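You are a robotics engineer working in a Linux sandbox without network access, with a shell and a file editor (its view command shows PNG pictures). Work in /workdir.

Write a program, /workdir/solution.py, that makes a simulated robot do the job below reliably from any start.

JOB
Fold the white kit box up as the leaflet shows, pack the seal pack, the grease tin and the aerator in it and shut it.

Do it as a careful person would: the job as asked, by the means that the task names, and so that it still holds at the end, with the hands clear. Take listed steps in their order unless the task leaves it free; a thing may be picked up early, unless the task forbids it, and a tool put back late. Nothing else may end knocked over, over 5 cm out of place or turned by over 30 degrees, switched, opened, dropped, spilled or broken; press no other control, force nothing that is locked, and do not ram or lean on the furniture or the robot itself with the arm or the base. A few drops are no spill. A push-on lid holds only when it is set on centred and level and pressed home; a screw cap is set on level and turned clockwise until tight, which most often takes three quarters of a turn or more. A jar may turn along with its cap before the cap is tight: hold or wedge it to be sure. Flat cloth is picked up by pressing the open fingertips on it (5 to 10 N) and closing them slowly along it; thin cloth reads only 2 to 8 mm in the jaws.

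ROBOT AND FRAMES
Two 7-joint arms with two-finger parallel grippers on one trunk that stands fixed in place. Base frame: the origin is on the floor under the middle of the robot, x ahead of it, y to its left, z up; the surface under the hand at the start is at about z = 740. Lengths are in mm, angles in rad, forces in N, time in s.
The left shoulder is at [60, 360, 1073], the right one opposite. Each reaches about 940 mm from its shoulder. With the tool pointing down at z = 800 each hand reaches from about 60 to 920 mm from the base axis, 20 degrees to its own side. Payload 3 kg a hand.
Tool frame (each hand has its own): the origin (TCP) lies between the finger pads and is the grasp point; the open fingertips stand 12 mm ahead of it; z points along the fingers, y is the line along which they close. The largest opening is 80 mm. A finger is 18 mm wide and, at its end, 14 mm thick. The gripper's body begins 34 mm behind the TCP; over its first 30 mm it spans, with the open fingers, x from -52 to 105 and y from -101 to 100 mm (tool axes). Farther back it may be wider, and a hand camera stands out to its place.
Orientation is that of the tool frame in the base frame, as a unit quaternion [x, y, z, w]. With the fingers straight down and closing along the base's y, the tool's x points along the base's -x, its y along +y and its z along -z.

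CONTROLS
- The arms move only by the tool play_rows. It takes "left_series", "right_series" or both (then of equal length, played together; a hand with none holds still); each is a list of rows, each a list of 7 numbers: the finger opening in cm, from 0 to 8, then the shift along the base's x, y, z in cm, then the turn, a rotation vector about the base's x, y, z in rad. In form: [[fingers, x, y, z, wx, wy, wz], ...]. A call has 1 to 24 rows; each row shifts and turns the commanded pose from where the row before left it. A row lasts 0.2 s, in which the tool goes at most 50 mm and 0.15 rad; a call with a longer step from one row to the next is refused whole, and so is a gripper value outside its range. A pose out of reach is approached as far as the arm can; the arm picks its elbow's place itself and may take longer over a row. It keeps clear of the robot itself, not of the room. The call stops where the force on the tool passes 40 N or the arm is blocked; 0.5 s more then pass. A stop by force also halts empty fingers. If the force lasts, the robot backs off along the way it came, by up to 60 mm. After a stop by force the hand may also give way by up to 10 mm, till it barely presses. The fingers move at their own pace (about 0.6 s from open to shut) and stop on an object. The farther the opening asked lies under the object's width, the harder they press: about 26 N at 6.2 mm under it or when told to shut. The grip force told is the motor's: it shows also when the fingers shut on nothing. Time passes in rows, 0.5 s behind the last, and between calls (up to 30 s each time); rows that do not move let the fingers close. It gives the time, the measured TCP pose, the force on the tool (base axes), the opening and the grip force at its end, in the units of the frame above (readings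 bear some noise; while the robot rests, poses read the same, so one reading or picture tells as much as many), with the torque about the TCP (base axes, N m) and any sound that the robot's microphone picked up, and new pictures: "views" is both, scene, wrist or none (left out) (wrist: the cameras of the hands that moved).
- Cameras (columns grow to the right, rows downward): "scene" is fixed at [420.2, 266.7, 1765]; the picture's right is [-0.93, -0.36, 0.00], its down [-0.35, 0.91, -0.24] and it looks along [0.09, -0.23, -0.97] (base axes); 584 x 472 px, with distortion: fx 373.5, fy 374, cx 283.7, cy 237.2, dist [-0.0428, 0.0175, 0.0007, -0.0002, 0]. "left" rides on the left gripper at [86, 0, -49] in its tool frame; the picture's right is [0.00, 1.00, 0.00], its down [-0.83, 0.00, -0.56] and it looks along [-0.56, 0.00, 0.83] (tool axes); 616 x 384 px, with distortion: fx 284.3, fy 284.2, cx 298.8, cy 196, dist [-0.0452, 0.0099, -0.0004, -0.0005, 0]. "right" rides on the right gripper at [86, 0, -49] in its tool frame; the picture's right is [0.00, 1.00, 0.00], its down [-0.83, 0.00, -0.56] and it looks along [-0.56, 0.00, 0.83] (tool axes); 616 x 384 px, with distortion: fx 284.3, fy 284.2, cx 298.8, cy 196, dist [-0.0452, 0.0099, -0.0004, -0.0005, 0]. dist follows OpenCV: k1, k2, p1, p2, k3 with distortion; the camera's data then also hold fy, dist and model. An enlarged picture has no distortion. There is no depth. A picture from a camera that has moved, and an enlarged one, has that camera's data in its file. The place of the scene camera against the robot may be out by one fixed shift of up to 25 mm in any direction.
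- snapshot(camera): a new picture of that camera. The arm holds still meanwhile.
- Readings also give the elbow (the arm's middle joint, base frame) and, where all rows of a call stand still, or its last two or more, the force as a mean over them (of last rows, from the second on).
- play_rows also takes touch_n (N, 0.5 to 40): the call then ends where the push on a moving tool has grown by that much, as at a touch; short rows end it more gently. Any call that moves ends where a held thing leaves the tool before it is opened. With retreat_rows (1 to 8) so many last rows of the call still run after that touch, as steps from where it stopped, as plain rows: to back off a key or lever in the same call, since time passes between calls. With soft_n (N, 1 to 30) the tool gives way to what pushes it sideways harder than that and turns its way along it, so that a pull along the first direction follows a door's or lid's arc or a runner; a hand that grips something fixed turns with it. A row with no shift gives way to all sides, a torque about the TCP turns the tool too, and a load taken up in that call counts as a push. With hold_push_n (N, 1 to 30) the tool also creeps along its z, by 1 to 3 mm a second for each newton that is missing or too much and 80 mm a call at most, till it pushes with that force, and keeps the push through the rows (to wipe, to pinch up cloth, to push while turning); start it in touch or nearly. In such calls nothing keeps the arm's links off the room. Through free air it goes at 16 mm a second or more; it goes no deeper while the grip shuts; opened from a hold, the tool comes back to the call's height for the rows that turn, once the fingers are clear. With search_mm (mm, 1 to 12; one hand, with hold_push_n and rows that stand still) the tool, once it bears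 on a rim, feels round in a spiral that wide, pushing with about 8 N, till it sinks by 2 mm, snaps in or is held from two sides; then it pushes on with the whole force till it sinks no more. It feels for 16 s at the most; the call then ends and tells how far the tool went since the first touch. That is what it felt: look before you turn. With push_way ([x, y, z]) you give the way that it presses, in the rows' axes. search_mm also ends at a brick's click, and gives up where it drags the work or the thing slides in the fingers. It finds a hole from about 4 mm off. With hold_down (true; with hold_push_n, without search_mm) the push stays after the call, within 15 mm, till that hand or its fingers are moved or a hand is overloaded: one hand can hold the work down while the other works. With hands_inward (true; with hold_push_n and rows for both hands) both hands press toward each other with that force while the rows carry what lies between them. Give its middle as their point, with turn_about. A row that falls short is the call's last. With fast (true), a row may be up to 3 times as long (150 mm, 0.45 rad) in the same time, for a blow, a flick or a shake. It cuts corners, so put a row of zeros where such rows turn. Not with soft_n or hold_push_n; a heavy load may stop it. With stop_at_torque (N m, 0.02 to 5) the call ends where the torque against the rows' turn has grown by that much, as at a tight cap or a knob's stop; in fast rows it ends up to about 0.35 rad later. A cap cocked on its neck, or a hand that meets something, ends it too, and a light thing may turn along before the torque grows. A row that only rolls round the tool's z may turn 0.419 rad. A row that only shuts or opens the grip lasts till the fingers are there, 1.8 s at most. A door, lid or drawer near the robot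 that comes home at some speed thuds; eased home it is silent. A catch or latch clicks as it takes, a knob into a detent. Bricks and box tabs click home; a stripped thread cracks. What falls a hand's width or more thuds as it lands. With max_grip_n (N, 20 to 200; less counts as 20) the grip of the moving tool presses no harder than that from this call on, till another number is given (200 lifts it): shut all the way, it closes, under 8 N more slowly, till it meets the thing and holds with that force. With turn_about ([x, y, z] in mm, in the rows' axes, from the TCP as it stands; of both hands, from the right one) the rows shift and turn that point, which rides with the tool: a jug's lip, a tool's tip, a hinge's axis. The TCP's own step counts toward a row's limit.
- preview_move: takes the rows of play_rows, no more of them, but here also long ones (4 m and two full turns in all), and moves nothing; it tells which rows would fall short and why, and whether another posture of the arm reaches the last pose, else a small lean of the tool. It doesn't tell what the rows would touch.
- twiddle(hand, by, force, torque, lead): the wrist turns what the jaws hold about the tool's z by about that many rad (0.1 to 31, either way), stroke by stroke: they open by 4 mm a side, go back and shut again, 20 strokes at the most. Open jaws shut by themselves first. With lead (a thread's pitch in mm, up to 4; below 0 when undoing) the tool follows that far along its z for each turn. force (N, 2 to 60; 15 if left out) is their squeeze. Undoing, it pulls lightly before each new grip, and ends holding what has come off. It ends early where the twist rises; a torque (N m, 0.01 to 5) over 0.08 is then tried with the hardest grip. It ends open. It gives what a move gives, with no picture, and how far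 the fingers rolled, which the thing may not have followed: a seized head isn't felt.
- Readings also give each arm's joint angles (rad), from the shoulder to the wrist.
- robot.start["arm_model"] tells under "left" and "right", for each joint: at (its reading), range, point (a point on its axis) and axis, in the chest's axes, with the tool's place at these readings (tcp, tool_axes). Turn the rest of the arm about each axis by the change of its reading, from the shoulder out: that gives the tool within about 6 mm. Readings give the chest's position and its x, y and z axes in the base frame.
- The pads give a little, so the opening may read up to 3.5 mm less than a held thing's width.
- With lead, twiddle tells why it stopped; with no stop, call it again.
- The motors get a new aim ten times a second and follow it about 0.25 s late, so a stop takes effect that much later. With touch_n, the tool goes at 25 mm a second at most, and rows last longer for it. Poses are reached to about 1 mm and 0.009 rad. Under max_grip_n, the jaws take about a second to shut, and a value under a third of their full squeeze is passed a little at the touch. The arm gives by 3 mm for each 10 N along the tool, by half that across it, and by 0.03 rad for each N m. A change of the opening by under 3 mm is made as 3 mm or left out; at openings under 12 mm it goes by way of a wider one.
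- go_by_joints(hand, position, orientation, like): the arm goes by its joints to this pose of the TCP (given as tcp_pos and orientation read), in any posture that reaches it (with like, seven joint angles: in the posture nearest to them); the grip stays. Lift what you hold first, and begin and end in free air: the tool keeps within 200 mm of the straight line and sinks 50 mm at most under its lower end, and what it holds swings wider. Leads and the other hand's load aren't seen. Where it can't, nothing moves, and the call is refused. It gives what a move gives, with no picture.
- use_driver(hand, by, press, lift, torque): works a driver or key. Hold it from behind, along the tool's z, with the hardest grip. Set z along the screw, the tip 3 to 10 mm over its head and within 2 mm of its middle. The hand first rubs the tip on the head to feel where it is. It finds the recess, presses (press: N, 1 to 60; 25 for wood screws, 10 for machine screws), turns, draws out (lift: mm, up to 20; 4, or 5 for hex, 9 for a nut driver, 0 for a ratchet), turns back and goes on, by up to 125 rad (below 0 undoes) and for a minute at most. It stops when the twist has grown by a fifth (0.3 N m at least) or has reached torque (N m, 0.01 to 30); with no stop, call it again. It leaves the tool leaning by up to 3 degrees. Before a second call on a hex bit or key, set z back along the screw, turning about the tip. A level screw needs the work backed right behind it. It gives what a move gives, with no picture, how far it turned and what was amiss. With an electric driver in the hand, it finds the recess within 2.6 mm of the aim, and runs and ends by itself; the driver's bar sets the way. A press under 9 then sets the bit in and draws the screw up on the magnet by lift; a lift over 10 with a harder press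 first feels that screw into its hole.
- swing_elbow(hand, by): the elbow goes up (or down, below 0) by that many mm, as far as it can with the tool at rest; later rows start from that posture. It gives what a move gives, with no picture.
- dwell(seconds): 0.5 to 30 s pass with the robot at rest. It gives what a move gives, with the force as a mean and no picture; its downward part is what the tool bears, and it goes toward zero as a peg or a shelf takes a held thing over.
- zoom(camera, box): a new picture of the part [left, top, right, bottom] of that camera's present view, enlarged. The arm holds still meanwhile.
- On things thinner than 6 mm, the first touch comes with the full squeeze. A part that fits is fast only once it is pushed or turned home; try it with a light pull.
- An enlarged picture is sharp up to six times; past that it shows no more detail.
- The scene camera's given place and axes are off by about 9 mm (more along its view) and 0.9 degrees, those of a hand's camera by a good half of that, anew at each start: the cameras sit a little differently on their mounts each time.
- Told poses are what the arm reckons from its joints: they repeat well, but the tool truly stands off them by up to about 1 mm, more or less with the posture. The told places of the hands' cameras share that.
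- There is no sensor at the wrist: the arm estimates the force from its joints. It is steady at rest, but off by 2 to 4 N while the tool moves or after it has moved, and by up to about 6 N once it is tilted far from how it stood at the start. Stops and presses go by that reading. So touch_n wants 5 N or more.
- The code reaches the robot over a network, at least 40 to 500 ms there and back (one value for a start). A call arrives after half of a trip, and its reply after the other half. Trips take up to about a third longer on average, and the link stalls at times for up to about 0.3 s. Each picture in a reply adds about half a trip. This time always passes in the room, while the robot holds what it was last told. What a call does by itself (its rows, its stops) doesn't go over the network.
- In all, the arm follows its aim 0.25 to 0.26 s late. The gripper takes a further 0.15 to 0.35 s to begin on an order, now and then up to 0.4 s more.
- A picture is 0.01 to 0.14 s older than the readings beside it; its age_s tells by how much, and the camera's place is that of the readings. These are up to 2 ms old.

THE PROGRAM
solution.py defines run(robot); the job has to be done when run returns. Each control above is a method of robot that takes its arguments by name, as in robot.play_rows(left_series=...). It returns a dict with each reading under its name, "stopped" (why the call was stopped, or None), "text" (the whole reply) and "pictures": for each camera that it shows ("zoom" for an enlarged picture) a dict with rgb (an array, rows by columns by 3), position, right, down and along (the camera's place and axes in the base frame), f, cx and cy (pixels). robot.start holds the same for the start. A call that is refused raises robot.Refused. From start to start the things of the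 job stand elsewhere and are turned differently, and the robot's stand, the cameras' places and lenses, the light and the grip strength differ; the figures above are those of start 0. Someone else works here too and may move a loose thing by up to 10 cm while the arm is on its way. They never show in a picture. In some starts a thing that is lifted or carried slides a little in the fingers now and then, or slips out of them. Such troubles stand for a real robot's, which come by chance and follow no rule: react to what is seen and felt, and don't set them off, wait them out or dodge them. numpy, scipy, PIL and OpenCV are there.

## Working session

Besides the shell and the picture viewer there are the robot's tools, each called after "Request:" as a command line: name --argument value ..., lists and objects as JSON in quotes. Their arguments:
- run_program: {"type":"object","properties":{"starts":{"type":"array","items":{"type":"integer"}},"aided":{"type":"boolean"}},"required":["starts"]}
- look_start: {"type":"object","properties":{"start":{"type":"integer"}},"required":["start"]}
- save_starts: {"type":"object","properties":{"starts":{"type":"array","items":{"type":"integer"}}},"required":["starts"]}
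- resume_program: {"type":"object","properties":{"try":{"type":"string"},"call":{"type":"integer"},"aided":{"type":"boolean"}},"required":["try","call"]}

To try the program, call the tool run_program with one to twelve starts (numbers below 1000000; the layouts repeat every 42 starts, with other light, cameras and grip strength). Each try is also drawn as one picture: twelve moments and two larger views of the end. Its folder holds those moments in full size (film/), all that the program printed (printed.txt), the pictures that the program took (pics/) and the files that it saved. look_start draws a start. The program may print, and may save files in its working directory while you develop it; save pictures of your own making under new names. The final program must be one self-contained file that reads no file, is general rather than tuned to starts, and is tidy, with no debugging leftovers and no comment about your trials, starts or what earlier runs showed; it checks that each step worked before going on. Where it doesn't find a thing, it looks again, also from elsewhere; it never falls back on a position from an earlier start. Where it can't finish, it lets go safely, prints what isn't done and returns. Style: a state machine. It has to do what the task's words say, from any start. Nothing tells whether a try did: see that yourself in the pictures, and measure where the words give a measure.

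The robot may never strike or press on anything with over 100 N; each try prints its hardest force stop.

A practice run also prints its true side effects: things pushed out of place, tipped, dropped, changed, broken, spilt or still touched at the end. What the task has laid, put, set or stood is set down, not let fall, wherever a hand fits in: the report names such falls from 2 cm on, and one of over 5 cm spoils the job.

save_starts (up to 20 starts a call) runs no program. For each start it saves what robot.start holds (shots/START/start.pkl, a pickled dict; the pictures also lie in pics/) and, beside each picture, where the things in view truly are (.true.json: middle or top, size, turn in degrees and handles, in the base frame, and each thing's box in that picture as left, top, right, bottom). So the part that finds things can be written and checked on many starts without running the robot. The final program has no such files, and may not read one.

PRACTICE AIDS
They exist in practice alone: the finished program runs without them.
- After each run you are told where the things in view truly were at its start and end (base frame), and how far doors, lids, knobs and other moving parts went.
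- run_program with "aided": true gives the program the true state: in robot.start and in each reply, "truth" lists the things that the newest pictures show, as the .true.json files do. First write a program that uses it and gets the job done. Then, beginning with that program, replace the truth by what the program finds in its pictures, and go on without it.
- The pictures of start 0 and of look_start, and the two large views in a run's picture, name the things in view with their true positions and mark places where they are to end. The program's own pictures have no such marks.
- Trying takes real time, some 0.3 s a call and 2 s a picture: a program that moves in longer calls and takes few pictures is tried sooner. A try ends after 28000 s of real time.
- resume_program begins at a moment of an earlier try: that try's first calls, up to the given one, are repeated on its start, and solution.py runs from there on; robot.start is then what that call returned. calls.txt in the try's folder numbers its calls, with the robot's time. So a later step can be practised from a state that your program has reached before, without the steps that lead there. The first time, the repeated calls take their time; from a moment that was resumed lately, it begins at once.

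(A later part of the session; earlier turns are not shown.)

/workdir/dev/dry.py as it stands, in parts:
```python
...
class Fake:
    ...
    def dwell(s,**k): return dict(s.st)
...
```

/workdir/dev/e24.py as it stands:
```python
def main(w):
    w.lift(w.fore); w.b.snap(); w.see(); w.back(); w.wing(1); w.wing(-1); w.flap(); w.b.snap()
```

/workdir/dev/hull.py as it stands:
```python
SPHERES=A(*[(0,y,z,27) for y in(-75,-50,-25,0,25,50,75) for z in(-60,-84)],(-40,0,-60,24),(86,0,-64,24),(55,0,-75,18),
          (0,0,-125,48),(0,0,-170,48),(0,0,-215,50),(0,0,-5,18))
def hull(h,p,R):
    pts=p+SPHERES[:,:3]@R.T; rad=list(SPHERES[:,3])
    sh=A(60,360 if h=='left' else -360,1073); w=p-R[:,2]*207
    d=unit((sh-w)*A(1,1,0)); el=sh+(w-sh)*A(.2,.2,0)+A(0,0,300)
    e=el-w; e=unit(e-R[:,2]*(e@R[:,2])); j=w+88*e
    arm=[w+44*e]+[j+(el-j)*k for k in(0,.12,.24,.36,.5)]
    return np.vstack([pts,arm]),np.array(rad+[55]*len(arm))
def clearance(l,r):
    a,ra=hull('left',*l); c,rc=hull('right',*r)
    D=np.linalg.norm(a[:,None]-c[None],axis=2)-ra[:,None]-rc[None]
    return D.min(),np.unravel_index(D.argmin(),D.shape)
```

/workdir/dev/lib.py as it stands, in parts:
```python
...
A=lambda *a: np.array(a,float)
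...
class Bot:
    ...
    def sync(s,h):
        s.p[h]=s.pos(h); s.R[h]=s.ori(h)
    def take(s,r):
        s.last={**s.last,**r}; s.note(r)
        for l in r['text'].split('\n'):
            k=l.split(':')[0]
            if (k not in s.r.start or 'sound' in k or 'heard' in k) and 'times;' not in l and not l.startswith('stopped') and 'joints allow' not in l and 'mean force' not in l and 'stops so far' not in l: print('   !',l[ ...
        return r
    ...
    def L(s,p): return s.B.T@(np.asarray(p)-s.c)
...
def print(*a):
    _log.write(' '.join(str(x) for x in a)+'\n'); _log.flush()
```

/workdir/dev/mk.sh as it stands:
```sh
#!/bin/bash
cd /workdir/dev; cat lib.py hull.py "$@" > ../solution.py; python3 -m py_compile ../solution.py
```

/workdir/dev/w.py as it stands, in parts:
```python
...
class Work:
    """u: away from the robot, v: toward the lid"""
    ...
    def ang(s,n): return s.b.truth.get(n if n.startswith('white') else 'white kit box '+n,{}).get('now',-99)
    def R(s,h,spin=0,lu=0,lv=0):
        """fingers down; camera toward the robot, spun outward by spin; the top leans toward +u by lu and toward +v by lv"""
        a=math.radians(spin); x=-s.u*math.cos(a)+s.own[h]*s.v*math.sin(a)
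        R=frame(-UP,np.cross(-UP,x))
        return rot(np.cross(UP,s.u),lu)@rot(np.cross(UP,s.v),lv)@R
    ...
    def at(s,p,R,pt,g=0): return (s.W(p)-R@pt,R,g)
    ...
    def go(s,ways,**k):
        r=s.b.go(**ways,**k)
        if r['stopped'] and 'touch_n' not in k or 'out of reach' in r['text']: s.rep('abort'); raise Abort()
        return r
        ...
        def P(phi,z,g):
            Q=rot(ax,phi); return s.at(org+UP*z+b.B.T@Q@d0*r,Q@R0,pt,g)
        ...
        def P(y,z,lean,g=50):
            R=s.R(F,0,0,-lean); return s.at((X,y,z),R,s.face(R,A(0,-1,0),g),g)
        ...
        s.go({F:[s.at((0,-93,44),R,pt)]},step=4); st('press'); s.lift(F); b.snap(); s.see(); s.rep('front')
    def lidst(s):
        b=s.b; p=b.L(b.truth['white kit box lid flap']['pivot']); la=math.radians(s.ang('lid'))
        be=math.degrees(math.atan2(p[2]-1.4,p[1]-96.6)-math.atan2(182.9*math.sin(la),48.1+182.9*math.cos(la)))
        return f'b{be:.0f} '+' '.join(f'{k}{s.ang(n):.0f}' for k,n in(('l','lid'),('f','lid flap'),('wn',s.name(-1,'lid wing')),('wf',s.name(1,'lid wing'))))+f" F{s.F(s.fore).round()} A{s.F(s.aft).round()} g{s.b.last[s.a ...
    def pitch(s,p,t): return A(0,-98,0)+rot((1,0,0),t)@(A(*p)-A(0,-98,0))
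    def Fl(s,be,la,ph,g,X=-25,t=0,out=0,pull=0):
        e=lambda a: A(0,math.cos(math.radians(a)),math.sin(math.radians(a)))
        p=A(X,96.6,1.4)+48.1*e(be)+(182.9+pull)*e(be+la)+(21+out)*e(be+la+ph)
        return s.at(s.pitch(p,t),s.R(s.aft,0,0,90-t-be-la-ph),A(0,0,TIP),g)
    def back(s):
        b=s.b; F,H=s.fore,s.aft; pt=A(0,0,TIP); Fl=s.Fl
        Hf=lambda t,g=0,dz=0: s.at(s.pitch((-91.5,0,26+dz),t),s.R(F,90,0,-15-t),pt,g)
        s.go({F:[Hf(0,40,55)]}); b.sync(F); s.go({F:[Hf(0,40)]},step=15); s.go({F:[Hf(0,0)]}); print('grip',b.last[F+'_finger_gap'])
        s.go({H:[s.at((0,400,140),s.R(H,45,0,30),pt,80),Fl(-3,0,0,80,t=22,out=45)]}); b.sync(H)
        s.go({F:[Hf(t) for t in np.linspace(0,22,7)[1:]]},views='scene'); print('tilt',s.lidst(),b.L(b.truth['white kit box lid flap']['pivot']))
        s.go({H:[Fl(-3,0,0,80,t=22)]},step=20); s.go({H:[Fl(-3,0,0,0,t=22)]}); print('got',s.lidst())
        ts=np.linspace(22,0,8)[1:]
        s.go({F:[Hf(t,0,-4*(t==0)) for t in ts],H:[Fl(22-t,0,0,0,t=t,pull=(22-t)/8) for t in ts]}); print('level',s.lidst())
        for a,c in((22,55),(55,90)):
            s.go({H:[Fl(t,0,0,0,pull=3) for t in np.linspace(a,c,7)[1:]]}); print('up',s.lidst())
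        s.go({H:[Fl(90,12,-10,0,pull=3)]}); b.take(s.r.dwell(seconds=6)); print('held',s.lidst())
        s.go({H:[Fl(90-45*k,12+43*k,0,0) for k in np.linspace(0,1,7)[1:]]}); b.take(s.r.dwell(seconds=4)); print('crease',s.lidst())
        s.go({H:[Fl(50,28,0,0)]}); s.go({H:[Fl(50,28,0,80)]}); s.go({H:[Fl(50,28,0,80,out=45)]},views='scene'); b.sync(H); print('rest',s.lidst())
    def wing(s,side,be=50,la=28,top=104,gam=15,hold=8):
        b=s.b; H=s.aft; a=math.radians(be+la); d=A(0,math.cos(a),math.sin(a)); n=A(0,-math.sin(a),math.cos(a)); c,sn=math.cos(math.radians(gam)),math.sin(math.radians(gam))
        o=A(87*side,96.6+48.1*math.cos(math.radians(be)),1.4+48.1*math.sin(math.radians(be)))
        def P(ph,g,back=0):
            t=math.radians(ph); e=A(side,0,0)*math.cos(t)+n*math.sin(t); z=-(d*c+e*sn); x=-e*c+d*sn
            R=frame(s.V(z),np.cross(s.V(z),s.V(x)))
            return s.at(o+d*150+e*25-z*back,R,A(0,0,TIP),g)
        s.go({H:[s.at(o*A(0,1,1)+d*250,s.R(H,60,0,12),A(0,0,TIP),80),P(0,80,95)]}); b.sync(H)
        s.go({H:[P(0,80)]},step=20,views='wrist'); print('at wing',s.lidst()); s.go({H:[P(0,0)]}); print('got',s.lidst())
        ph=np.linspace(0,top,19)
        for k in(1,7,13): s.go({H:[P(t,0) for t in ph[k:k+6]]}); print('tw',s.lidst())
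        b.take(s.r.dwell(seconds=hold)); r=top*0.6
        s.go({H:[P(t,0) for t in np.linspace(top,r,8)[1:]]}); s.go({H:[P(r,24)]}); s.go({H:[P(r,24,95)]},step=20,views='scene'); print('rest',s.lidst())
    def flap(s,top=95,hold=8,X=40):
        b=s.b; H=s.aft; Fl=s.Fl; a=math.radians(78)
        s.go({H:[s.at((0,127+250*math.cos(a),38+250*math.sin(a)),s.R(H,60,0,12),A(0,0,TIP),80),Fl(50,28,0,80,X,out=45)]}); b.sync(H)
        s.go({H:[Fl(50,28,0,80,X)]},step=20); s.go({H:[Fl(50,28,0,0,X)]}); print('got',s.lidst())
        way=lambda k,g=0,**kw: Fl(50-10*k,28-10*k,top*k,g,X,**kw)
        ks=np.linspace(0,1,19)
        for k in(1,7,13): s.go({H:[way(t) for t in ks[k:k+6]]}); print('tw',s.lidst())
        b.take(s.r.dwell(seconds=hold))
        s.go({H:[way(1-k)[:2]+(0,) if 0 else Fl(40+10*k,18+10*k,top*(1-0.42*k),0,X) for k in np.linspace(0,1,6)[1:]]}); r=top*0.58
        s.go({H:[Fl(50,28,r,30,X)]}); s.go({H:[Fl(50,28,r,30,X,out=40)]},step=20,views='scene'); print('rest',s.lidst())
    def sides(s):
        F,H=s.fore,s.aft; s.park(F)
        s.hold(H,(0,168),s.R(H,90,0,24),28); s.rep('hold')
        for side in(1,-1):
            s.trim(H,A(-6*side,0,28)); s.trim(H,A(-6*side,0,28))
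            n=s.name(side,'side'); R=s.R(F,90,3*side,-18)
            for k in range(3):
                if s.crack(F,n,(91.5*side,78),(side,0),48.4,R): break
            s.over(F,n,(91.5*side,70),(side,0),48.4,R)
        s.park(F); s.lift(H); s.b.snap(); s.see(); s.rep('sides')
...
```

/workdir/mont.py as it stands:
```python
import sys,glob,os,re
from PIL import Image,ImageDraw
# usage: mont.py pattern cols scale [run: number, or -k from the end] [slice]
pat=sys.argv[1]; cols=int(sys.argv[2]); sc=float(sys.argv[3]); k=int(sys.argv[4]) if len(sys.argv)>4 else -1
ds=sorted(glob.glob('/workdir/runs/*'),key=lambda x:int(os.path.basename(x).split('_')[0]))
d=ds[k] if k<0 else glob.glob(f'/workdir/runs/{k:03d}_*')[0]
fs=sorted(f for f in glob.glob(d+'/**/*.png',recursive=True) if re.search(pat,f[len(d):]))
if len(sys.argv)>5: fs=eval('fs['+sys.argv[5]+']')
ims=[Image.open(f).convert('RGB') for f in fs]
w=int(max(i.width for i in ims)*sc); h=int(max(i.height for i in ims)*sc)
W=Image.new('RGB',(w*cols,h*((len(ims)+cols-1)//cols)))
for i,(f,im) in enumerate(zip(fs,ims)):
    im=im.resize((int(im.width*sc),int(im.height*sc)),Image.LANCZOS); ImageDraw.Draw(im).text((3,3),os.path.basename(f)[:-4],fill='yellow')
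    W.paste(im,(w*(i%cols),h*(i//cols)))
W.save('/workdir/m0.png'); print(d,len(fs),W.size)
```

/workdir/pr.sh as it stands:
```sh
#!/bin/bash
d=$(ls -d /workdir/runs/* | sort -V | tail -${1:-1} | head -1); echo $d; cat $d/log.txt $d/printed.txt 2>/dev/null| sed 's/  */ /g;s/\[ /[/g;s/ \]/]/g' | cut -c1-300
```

```bash
cd /workdir; ./pr.sh;  python3 mont.py 'pics/' 4 0.6 -1 '-8:'
```

```text
/workdir/runs/054_start24
 ! taken
grip 2.8
tilt b36 l-2 f0 wn0 wf0 F[1. 1. -0.] A[-1. 7. 2.] g80.0 tilt22 [2. 301.1 144.]
got b37 l-1 f0 wn0 wf0 F[1. 1. -0.] A[-0. 8. 4.] g2.3 tilt22
level b14 l10 f-2 wn0 wf0 F[-2. 2. 13.] A[1. 3. 1.] g2.3 tilt0
up b30 l31 f-5 wn0 wf0 F[-2. 3. 16.] A[-0. 2. -4.] g2.3 tilt1
up b76 l17 f-3 wn0 wf0 F[1. 1. 14.] A[-2. 0. -5.] g2.3 tilt1
held b87 l16 f-10 wn0 wf0 F[1. -1. 13.] A[-1. 3. -2.] g2.3 tilt0
crease b47 l52 f1 wn0 wf0 F[2. -1. 10.] A[1. -2. 6.] g2.3 tilt0
rest b40 l25 f0 wn0 wf0 F[1. -1. 10.] A[-1. 0. -1.] g80.0 tilt0
at wing b28 l39 f0 wn0 wf0 F[-1. 0. 12.] A[3. 5. 4.] g80.0 tilt0
got b24 l58 f0 wn0 wf1 F[-1. -1. 11.] A[2. 4. 5.] g0.0 tilt0
tw b24 l60 f0 wn0 wf1 F[-1. -0. 10.] A[1. 2. 3.] g0.0 tilt0
tw b25 l24 f0 wn0 wf1 F[-1. -1. 10.] A[-1. 2. 2.] g0.0 tilt0
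tw b25 l24 f0 wn0 wf1 F[-1. 0. 11.] A[-3. -0. -0.] g0.0 tilt0
rest b25 l24 f0 wn0 wf1 F[1. 1. 8.] A[-2. 0. 1.] g23.9 tilt0
at wing b25 l24 f0 wn0 wf1 F[-1. 0. 9.] A[-2. 2. 3.] g80.0 tilt0
got b25 l24 f0 wn0 wf1 F[-0. 1. 8.] A[-2. 2. 2.] g0.0 tilt0
tw b25 l24 f0 wn0 wf1 F[0. 1. 7.] A[-3. 0. 1.] g0.0 tilt0
tw b25 l24 f0 wn0 wf1 F[-2. -0. 10.] A[-2. -1. 0.] g0.0 tilt0
tw b25 l24 f0 wn0 wf1 F[-1. -0. 10.] A[-3. -0. 3.] g0.0 tilt0
rest b25 l24 f0 wn0 wf1 F[1. 1. 7.] A[-1. -2. 0.] g23.9 tilt0
got b25 l24 f0 wn0 wf1 F[-1. 0. 9.] A[0. 1. 0.] g0.0 tilt0
tw b25 l24 f0 wn0 wf1 F[0. 2. 6.] A[-2. -1. 3.] g0.0 tilt0
tw b25 l24 f0 wn0 wf1 F[-2. -0. 10.] A[-3. -4. 2.] g0.0 tilt0
tw b25 l24 f0 wn0 wf1 F[0. -0. 8.] A[-0. -2. 4.] g0.0 tilt0
rest b25 l24 f0 wn0 wf1 F[1. 1. 7.] A[1. -3. 4.] g29.9 tilt0
 ! taken
/workdir/runs/054_start24 8 (1476, 566)
```

View /workdir/m0.png

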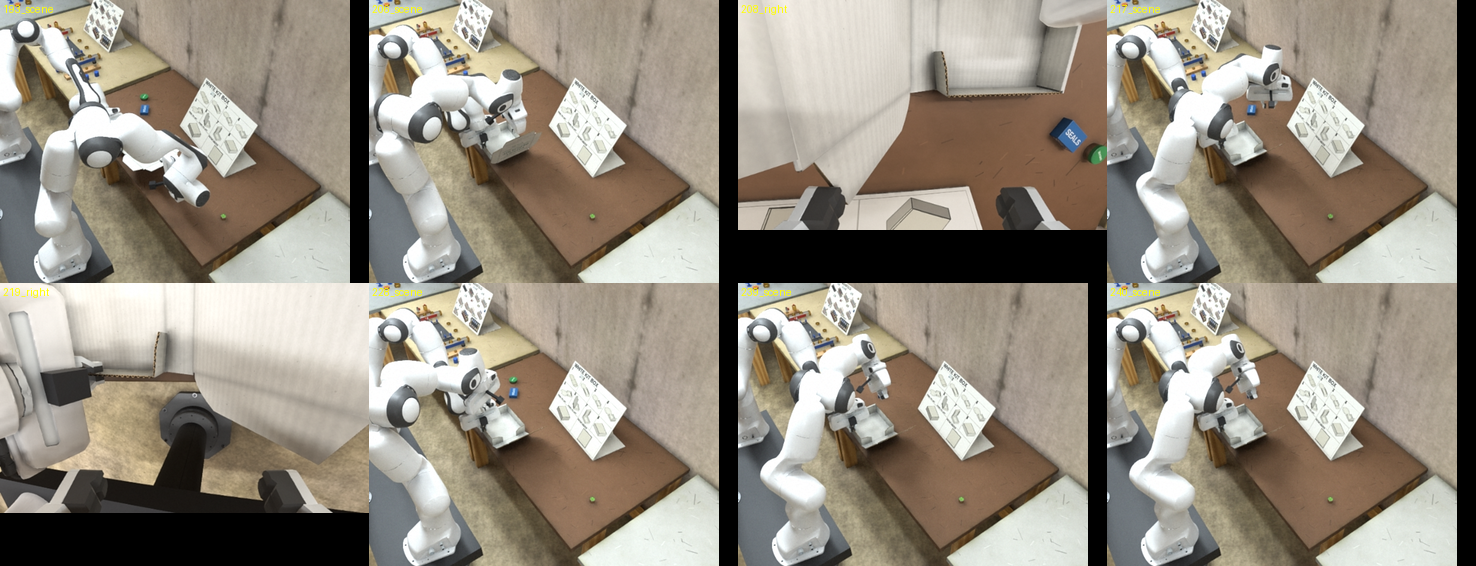

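```bash
cd /workdir/dev; python3 - <<'E'
s=open('w.py').read()
s=s.replace('''    def lidst(s):
        b=s.b; p=b.L(b.truth['white kit box lid flap']['pivot']); la=math.radians(s.ang('lid'))
        be=math.degrees(math.atan2(p[2]-1.4,p[1]-96.6)-math.atan2(182.9*math.sin(la),48.1+182.9*math.cos(la)))
''','''    def lid(s):
        b=s.b; p=b.L(b.truth['white kit box lid flap']['pivot']); la=math.radians(s.ang('lid'))
        return math.degrees(math.atan2(p[2]-1.4,p[1]-96.6)-math.atan2(182.9*math.sin(la),48.1+182.9*math.cos(la))),s.ang('lid')
    def lidst(s):
        b=s.b; be=s.lid()[0]
''')
i=s.index("        s.go({H:[Fl(90-45*k"); j=s.index("    def wing(s")
s=s[:i]+'''        s.go({H:[Fl(90-30*k,12+38*k,-10,0) for k in np.linspace(0,1,7)[1:]]}); b.take(s.r.dwell(seconds=6)); print('crease',s.lidst())
        s.go({H:[Fl(56,38,0,0)]}); s.go({H:[Fl(56,38,0,80)]}); s.go({H:[Fl(48,26,0,80)]},step=15); s.look_lid(); print('rest',s.lidst())
    def look_lid(s):
        b=s.b; H=s.aft
        s.go({H:[(b.p[H]-b.R[H][:,2]*40,),s.at((0,130,330),s.R(H,0,0,10),A(0,0,TIP),80)]},views='wrist'); b.sync(H)
'''+s[j:]
s=s.replace("    def wing(s,side,be=50,la=28,top=104,gam=15,hold=8):\n        b=s.b;","    def wing(s,side,top=104,gam=15,hold=8):\n        be,la=s.lid(); b=s.b;")
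s=s.replace("s.go({H:[P(r,24,95)]},step=20,views='scene'); print('rest',s.lidst())","s.go({H:[P(r,24,55)]},step=20); s.look_lid(); print('rest',s.lidst())")
i=s.index("    def flap(s"); j=s.index("    def sides(s")
s=s[:i]+'''    def flap(s,top=95,hold=8,X=40):
        b=s.b; H=s.aft; Fl=s.Fl; be,la=s.lid()
        s.go({H:[Fl(be,la,0,80,X,out=45)]}); b.sync(H)
        s.go({H:[Fl(be,la,0,80,X)]},step=20); s.go({H:[Fl(be,la,0,0,X)]}); print('got',s.lidst())
        back=max(0,be+la-58)/2
        way=lambda k,ph,g=0,**kw: Fl(be-back*k,la-back*k,ph,g,X,**kw)
        ks=np.linspace(0,1,19)
        for k in(1,7,13): s.go({H:[way(t,top*t) for t in ks[k:k+6]]}); print('tw',s.lidst())
        b.take(s.r.dwell(seconds=hold)); r=top*0.58
        s.go({H:[way(1-k,top+(r-top)*k) for k in np.linspace(0,1,6)[1:]]})
        s.go({H:[way(0,r,30)]}); s.go({H:[way(0,r,30,out=30)]},step=20); s.look_lid(); print('rest',s.lidst())
'''+s[j:]
s=s.replace("for k in(1,7,13): s.go({H:[P(t,0) for t in ph[k:k+6]]}); print('tw',s.lidst())","s.go({H:[P(t,0) for t in ph[1:]]}); print('tw',s.lidst())")
open('w.py','w').write(s)
s=open('dry.py').read()
s=s.replace("    f=Fake(","    S.Work.lid=lambda s:(47,25)\n    f=Fake(")
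open('dry.py','w').write(s)
E
./mk.sh w.py e24.py; python3 dry.py 24 25 557,43,178 500,100,180 640,60,180
```

```text
(557.0, 43.0, 178.0) calls 44 back:312 clear 12(19, 12)
(500.0, 100.0, 180.0) calls 44 back:312 clear 12(19, 12)
(640.0, 60.0, 180.0) calls 44 back:312 clear 12(19, 12)
```

Request:
resume_program --try "051_start24" --call 148 --aided true

```text
start 24: the program ran to its end; ended at 452 s after 51 calls; force stops 0; side effects: kit box right side is still touched; picture: runs/055_start24/film.png
truly, at the start (base frame, mm): white kit box middle [580.0, 10.0, 741.0], turned 176.0 degrees; seal pack middle [757.0, 238.0, 750.0], turned 52.0 degrees; white kit box inside top [580.0, 8.0, 743.0], turned 176.0 degrees; grease tin middle [816.0, 340.0, 750.0], turned -145.0 degrees; aerator middle [653.0, -572.0, 749.0], turned 133.0 degrees; white kit box left lid wing middle [667.0, -237.0, 741.0], turned to 0.0 degrees (shut 90.0, open 0.0); white kit box lid middle [561.0, -226.0, 741.0], turned to 0.0 degrees (shut 90.0, open 0.0); white kit box inner wall middle [594.0, 184.0, 741.0], turned to 0.0 degrees (shut 90.0, open 0.0); white kit box wall top middle [591.0, 157.0, 741.0], turned to -0.0 degrees (shut 90.0, open 0.0); white kit box lid flap middle [553.0, -336.0, 741.0], turned to 0.0 degrees (shut 90.0, open 0.0); white kit box front wall middle [589.0, 130.0, 741.0], turned to -0.0 degrees (shut 90.0, open 0.0); white kit box back wall middle [570.0, -111.0, 741.0], turned to -0.0 degrees (shut 90.0, open 0.0); white kit box right front ear middle [474.0, 141.0, 741.0], turned to -0.0 degrees (shut 90.0, open 0.0); white kit box left back ear middle [686.0, -119.0, 741.0], turned to 0.0 degrees (shut 90.0, open 0.0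); white kit box right lid wing middle [456.0, -221.0, 741.0], turned to 0.0 degrees (shut 90.0, open 0.0); white kit box left front ear middle [705.0, 123.0, 741.0], turned to -0.0 degrees (shut 90.0, open 0.0)
truly, at the end (base frame, mm): white kit box middle [556.0, 44.0, 741.0], turned 178.0 degrees; seal pack middle [757.0, 238.0, 750.0], turned 52.0 degrees; white kit box inside top [556.0, 43.0, 743.0], turned 178.0 degrees; grease tin middle [816.0, 340.0, 750.0], turned -145.0 degrees; aerator middle [653.0, -572.0, 749.0], turned 133.0 degrees; white kit box right side middle [465.0, 48.0, 766.0], turned to 90.5 degrees (shut 90.0, open 0.0); white kit box right back ear middle [489.0, -48.0, 765.0], turned to 86.3 degrees (shut 90.0, open 0.0); white kit box inner wall middle [560.0, 134.0, 767.0], turned to 98.0 degrees (shut 90.0, open 0.0); white kit box wall top middle [560.0, 138.0, 790.0], turned to 81.0 degrees (shut 90.0, open 0.0); white kit box front wall middle [560.0, 141.0, 766.0], turned to 89.5 degrees (shut 90.0, open 0.0); white kit box back wall middle [552.0, -71.0, 756.0], turned to 36.7 degrees (shut 90.0, open 0.0); white kit box lid flap middle [548.0, -178.0, 944.0], turned to 54.7 degrees (shut 90.0, open 0.0); white kit box left side middle [648.0, 41.0, 766.0], turned to 88.7 degrees (shut 90.0, open 0.0); white kit box left back ear middle [618.0, -54.0, 766.0], turned to 83.9 degrees (shut 90.0, open 0.0); white kit box right lid wing middle [454.0, -123.0, 860.0], turned to 59.8 degrees (shut 90.0, open 0.0); white kit box lid middle [550.0, -138.0, 848.0], turned to 21.8 degrees (shut 90.0, open 0.0)
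truly, parts that move: white kit box left lid wing turns from 90 (shut) to 0 (open) degrees: 0 at the start, 0 to 102.7 on the way, 59.8 at the end; white kit box lid turns from 90 (shut) to 0 (open) degrees: 0 at the start, -1.6 to 46.9 on the way, 21.8 at the end; white kit box inner wall turns from 90 (shut) to 0 (open) degrees: 0 at the start, 0 to 98 on the way, 98 at the end; white kit box wall top turns from 90 (shut) to 0 (open) degrees: -0 at the start, -0 to 81 on the way, 81 at the end; white kit box lid flap turns from 90 (shut) to 0 (open) degrees: 0 at the start, -10.3 to 94.2 on the way, 54.7 at the end; white kit box front wall turns from 90 (shut) to 0 (open) degrees: -0 at the start, -0 to 89.5 on the way, 89.5 at the end; white kit box back wall turns from 90 (shut) to 0 (open) degrees: -0 at the start, -2.8 to 85.4 on the way, 36.7 at the end; white kit box right front ear turns from 90 (shut) to 0 (open) degrees: -0 at the start, -0 to -0 on the way, -0 at the end
```

```bash
cd /workdir; ./pr.sh | tail -n +8;  python3 mont.py 'pics/' 4 0.6 -1 '-8:'
```

```text
up b75 l19 f-4 wn0 wf0 F[1. 0. 13.] A[-1. -1. -4.] g2.3 tilt1
held b86 l17 f-10 wn0 wf0 F[-0. -1. 12.] A[1. 3. -2.] g2.3 tilt1
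crease b62 l47 f-9 wn0 wf0 F[-1. -1. 11.] A[0. -2. 7.] g2.3 tilt0
rest b39 l22 f1 wn0 wf0 F[-2. 0. 12.] A[-1. 1. 2.] g80.0 tilt0
at wing b39 l22 f1 wn0 wf0 F[-0. 0. 9.] A[1. 6. 2.] g80.0 tilt0
got b39 l22 f1 wn0 wf0 F[-0. 0. 8.] A[1. 5. 2.] g2.3 tilt0
tw b38 l24 f-5 wn0 wf103 F[-1. -1. 8.] A[2. 2. 3.] g2.3 tilt1
rest b38 l22 f-1 wn0 wf60 F[0. -1. 7.] A[-1. 2. -0.] g80.0 tilt0
at wing b38 l22 f-1 wn0 wf60 F[-1. -0. 7.] A[-1. 2. 2.] g80.0 tilt0
got b38 l22 f-1 wn0 wf60 F[-1. -1. 8.] A[-1. 2. 2.] g2.3 tilt0
tw b36 l24 f-1 wn103 wf60 F[-1. 1. 9.] A[0. 2. 1.] g2.3 tilt0
rest b37 l22 f-1 wn60 wf60 F[-0. 2. 6.] A[-2. 1. 1.] g79.6 tilt0
got b37 l21 f0 wn60 wf60 F[-1. 1. 8.] A[-0. 4. 3.] g2.8 tilt0
tw b36 l24 f30 wn60 wf60 F[1. 2. 5.] A[-1. -1. 1.] g2.8 tilt0
tw b35 l24 f61 wn60 wf60 F[1. 2. 8.] A[-1. -2. 3.] g2.8 tilt0
tw b35 l24 f94 wn60 wf60 F[1. 1. 9.] A[-2. -5. 5.] g2.8 tilt0
rest b37 l22 f55 wn60 wf60 F[0. -1. 5.] A[-0. 1. 1.] g80.0 tilt0
 ! taken
/workdir/runs/055_start24 8 (1476, 566)
```

```bash
cd /workdir; ls; ls dev; cat dev/lib.py; cat dev/mk.sh; cat pr.sh; cat mont.py
```

```text
__pycache__
dev
geo.py
m0.png
m1.png
mont.py
pics
pl.sh
pr.sh
runs
shots
solution.py
start0
summ.py
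dry.py
e1.py
e10.py
e11.py
e12.py
e13.py
e14.py
e15.py
e16.py
e17.py
e18.py
e19.py
e2.py
e20.py
e21.py
e22.py
e23.py
e24.py
e3.py
e4.py
e5.py
e6.py
e7.py
e8.py
e9.py
hull.py
kin.py
lay.py
lib.py
mk.sh
ortho.py
scan.py
strad.py
w.py
import numpy as np, json, math
from scipy.spatial.transform import Rotation as Rot
from PIL import Image
import cv2
np.set_printoptions(precision=1,suppress=True,linewidth=200)
A=lambda *a: np.array(a,float)
def unit(v):
    v=np.asarray(v,float); return v/np.linalg.norm(v)
def rot(axis,deg):
    return Rot.from_rotvec(unit(axis)*math.radians(deg)).as_matrix()
def frame(z,y):
    z=unit(z); y=np.asarray(y,float); y=unit(y-z*(y@z)); return np.column_stack([np.cross(y,z),y,z])
DOWN=frame([0,0,-1],[0,1,0])
SHORT={'back wall':'bw','lid':'lid','right back ear':'rbe','right lid wing':'rw','left back ear':'lbe','left lid wing':'lw','lid flap':'flap','right side':'rs','left side':'ls','right front ear':'rfe','left front ear':'lfe','inner wall':'iw','front wall':'fw','wall top':'wt'}
class Bot:
    def __init__(s,robot):
        s.r=robot; s.last=robot.start
        s.p={}; s.R={}; s.g={}
        s.truth={}
        for h in('left','right'):
            s.sync(h); s.g[h]=s.last[h+'_finger_gap']
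        s.note(robot.start)
    def note(s,r):
        for t in r.get('truth') or []: s.truth[t['name']]=t
    def pos(s,h): return np.array(s.last[h+'_tcp_pos'],float)
    def ori(s,h): return Rot.from_quat(s.last[h+'_orientation']).as_matrix()
    def force(s,h): return np.array(s.last[h+'_contact_force'],float)
    def sync(s,h):
        s.p[h]=s.pos(h); s.R[h]=s.ori(h)
    def take(s,r):
        s.last={**s.last,**r}; s.note(r)
        for l in r['text'].split('\n'):
            k=l.split(':')[0]
            if (k not in s.r.start or 'sound' in k or 'heard' in k) and 'times;' not in l and not l.startswith('stopped') and 'joints allow' not in l and 'mean force' not in l and 'stops so far' not in l: print('   !',l[:350])
        return r
    def rows(s,h,way,n_list):
        out=[]; p,R,g=s.p[h],s.R[h],s.g[h]
        for (p1,R1,g1),n in zip(way,n_list):
            w=Rot.from_matrix(R1@R.T).as_rotvec()
            for i in range(n):
                out.append([g1/10,*((p1-p)/n/10),*(w/n)])
            p,R,g=p1,R1,g1
        return out
    def go(s,left=None,right=None,step=40,turn=0.13,**kw):
        """each: list of (p,R,g) way points, None keeps"""
        ways={}
        for h,w in(('left',left),('right',right)):
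            if w is None: continue
            if isinstance(w,tuple): w=[w]
            p,R,g=s.p[h],s.R[h],s.g[h]; o=[]
            for q in w:
                q=tuple(q)+(None,)*(3-len(q))
                p=p if q[0] is None else np.array(q[0],float); R=R if q[1] is None else q[1]; g=g if q[2] is None else q[2]
                o.append((p,R,g))
            ways[h]=o
        m=max(len(w) for w in ways.values())
        for w in ways.values(): w+= [w[-1]]*(m-len(w))
        ns=[]
        for i in range(m):
            n=1
            for h,w in ways.items():
                p,R=(s.p[h],s.R[h]) if i==0 else w[i-1][:2]
                n=max(n,math.ceil(np.linalg.norm(w[i][0]-p)/step-1e-6),math.ceil(Rot.from_matrix(w[i][1]@R.T).magnitude()/turn-1e-6))
            ns.append(n)
        rows={h:s.rows(h,w,ns) for h,w in ways.items()}
        N=sum(ns); views=kw.pop('views',None)
        for k in range(0,N,24):
            a={h+'_series':[[float(x) for x in r] for r in rows[h][k:k+24]] for h in rows}
            if views and k+24>=N: a['views']=views
            r=s.take(s.r.play_rows(**a,**kw))
            if r['stopped']:
                print('STOP:',r['stopped'])
                for h in ways: s.sync(h); s.g[h]=ways[h][-1][2]
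                return r
        for h,w in ways.items():
            s.p[h],s.R[h],s.g[h]=w[-1]
            if any(k in kw for k in('hold_push_n','soft_n')): s.sync(h)
        return r
    def one(s,h,p=None,R=None,g=None,**kw):
        return s.go(**{h:[(p,R,g)]},**kw)
    def snap(s,cam='scene'):
        return s.take(s.r.snapshot(camera=cam))
    def angles(s):
        return ' '.join(f"{SHORT[n[14:]]}={t['now']:.0f}" for n,t in s.truth.items() if 'now' in t and n[14:] in SHORT and abs(t['now'])>0.4)
    def box(s):
        b=s.truth['white kit box']; a=math.radians(b['yaw']); c=np.array(b['centre'])
        for n in ['white kit box lid flap','white kit box lid']:
            if n in s.truth and abs(s.truth['white kit box back wall']['now'])<3:
                d=np.array(s.truth[n]['centre'])-c; a=np.arctan2(d[1],d[0])-np.pi/2; break
        s.B=rot([0,0,1],math.degrees(a)); s.c=A(c[0],c[1],740)
    def W(s,*v): return s.c+s.B@np.array(v if len(v)==3 else v[0],float)
    def V(s,*v): return s.B@np.array(v if len(v)==3 else v[0],float)
    def L(s,p): return s.B.T@(np.asarray(p)-s.c)
    def rep(s,tag=''):
        b=s.truth.get('white kit box',{})
        o=f"[{tag}] t={s.last['clock']:.0f}"
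        for h in('left','right'):
            o+=f" {h[0]}:{s.L(s.pos(h))} F{s.B.T@s.force(h)} g{s.last[h+'_finger_gap']:.0f}"
        print(o,'|',s.angles(),'| box',s.L(b['centre']),b['yaw'],b['tilt'])


    def look(s,P,cam='scene',mm=90):
        c=s.r.start['pictures'][cam] if cam=='scene' else s.snap(cam)['pictures'][cam]
        d=np.asarray(P)-c['position']; z=d@c['along']; x=d@c['right']/z; y=d@c['down']/z
        q=1+c['dist'][0]*(x*x+y*y)+c['dist'][1]*(x*x+y*y)**2
        u=c['cx']+c['f']*x*q; v=c['cy']+c['f']*y*q; h=c['f']*mm/z
        H,W=c['rgb'].shape[:2]; hv=h*H/W
        u=min(max(u,h),W-h); v=min(max(v,hv),H-hv)
        return s.take(s.r.zoom(camera=cam,box=[int(u-h),int(v-hv),int(u+h),int(v+hv)]))
_log=open('log.txt','w')
def print(*a):
    _log.write(' '.join(str(x) for x in a)+'\n'); _log.flush()
#!/bin/bash
cd /workdir/dev; cat lib.py hull.py "$@" > ../solution.py; python3 -m py_compile ../solution.py
#!/bin/bash
d=$(ls -d /workdir/runs/* | sort -V | tail -${1:-1} | head -1); echo $d; cat $d/log.txt $d/printed.txt 2>/dev/null| sed 's/  */ /g;s/\[ /[/g;s/ \]/]/g' | cut -c1-300
import sys,glob,os,re
from PIL import Image,ImageDraw
# usage: mont.py pattern cols scale [run: number, or -k from the end] [slice]
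pat=sys.argv[1]; cols=int(sys.argv[2]); sc=float(sys.argv[3]); k=int(sys.argv[4]) if len(sys.argv)>4 else -1
ds=sorted(glob.glob('/workdir/runs/*'),key=lambda x:int(os.path.basename(x).split('_')[0]))
d=ds[k] if k<0 else glob.glob(f'/workdir/runs/{k:03d}_*')[0]
fs=sorted(f for f in glob.glob(d+'/**/*.png',recursive=True) if re.search(pat,f[len(d):]))
if len(sys.argv)>5: fs=eval('fs['+sys.argv[5]+']')
ims=[Image.open(f).convert('RGB') for f in fs]
w=int(max(i.width for i in ims)*sc); h=int(max(i.height for i in ims)*sc)
W=Image.new('RGB',(w*cols,h*((len(ims)+cols-1)//cols)))
for i,(f,im) in enumerate(zip(fs,ims)):
    im=im.resize((int(im.width*sc),int(im.height*sc)),Image.LANCZOS); ImageDraw.Draw(im).text((3,3),os.path.basename(f)[:-4],fill='yellow')
    W.paste(im,(w*(i%cols),h*(i//cols)))
W.save('/workdir/m0.png'); print(d,len(fs),W.size)
```

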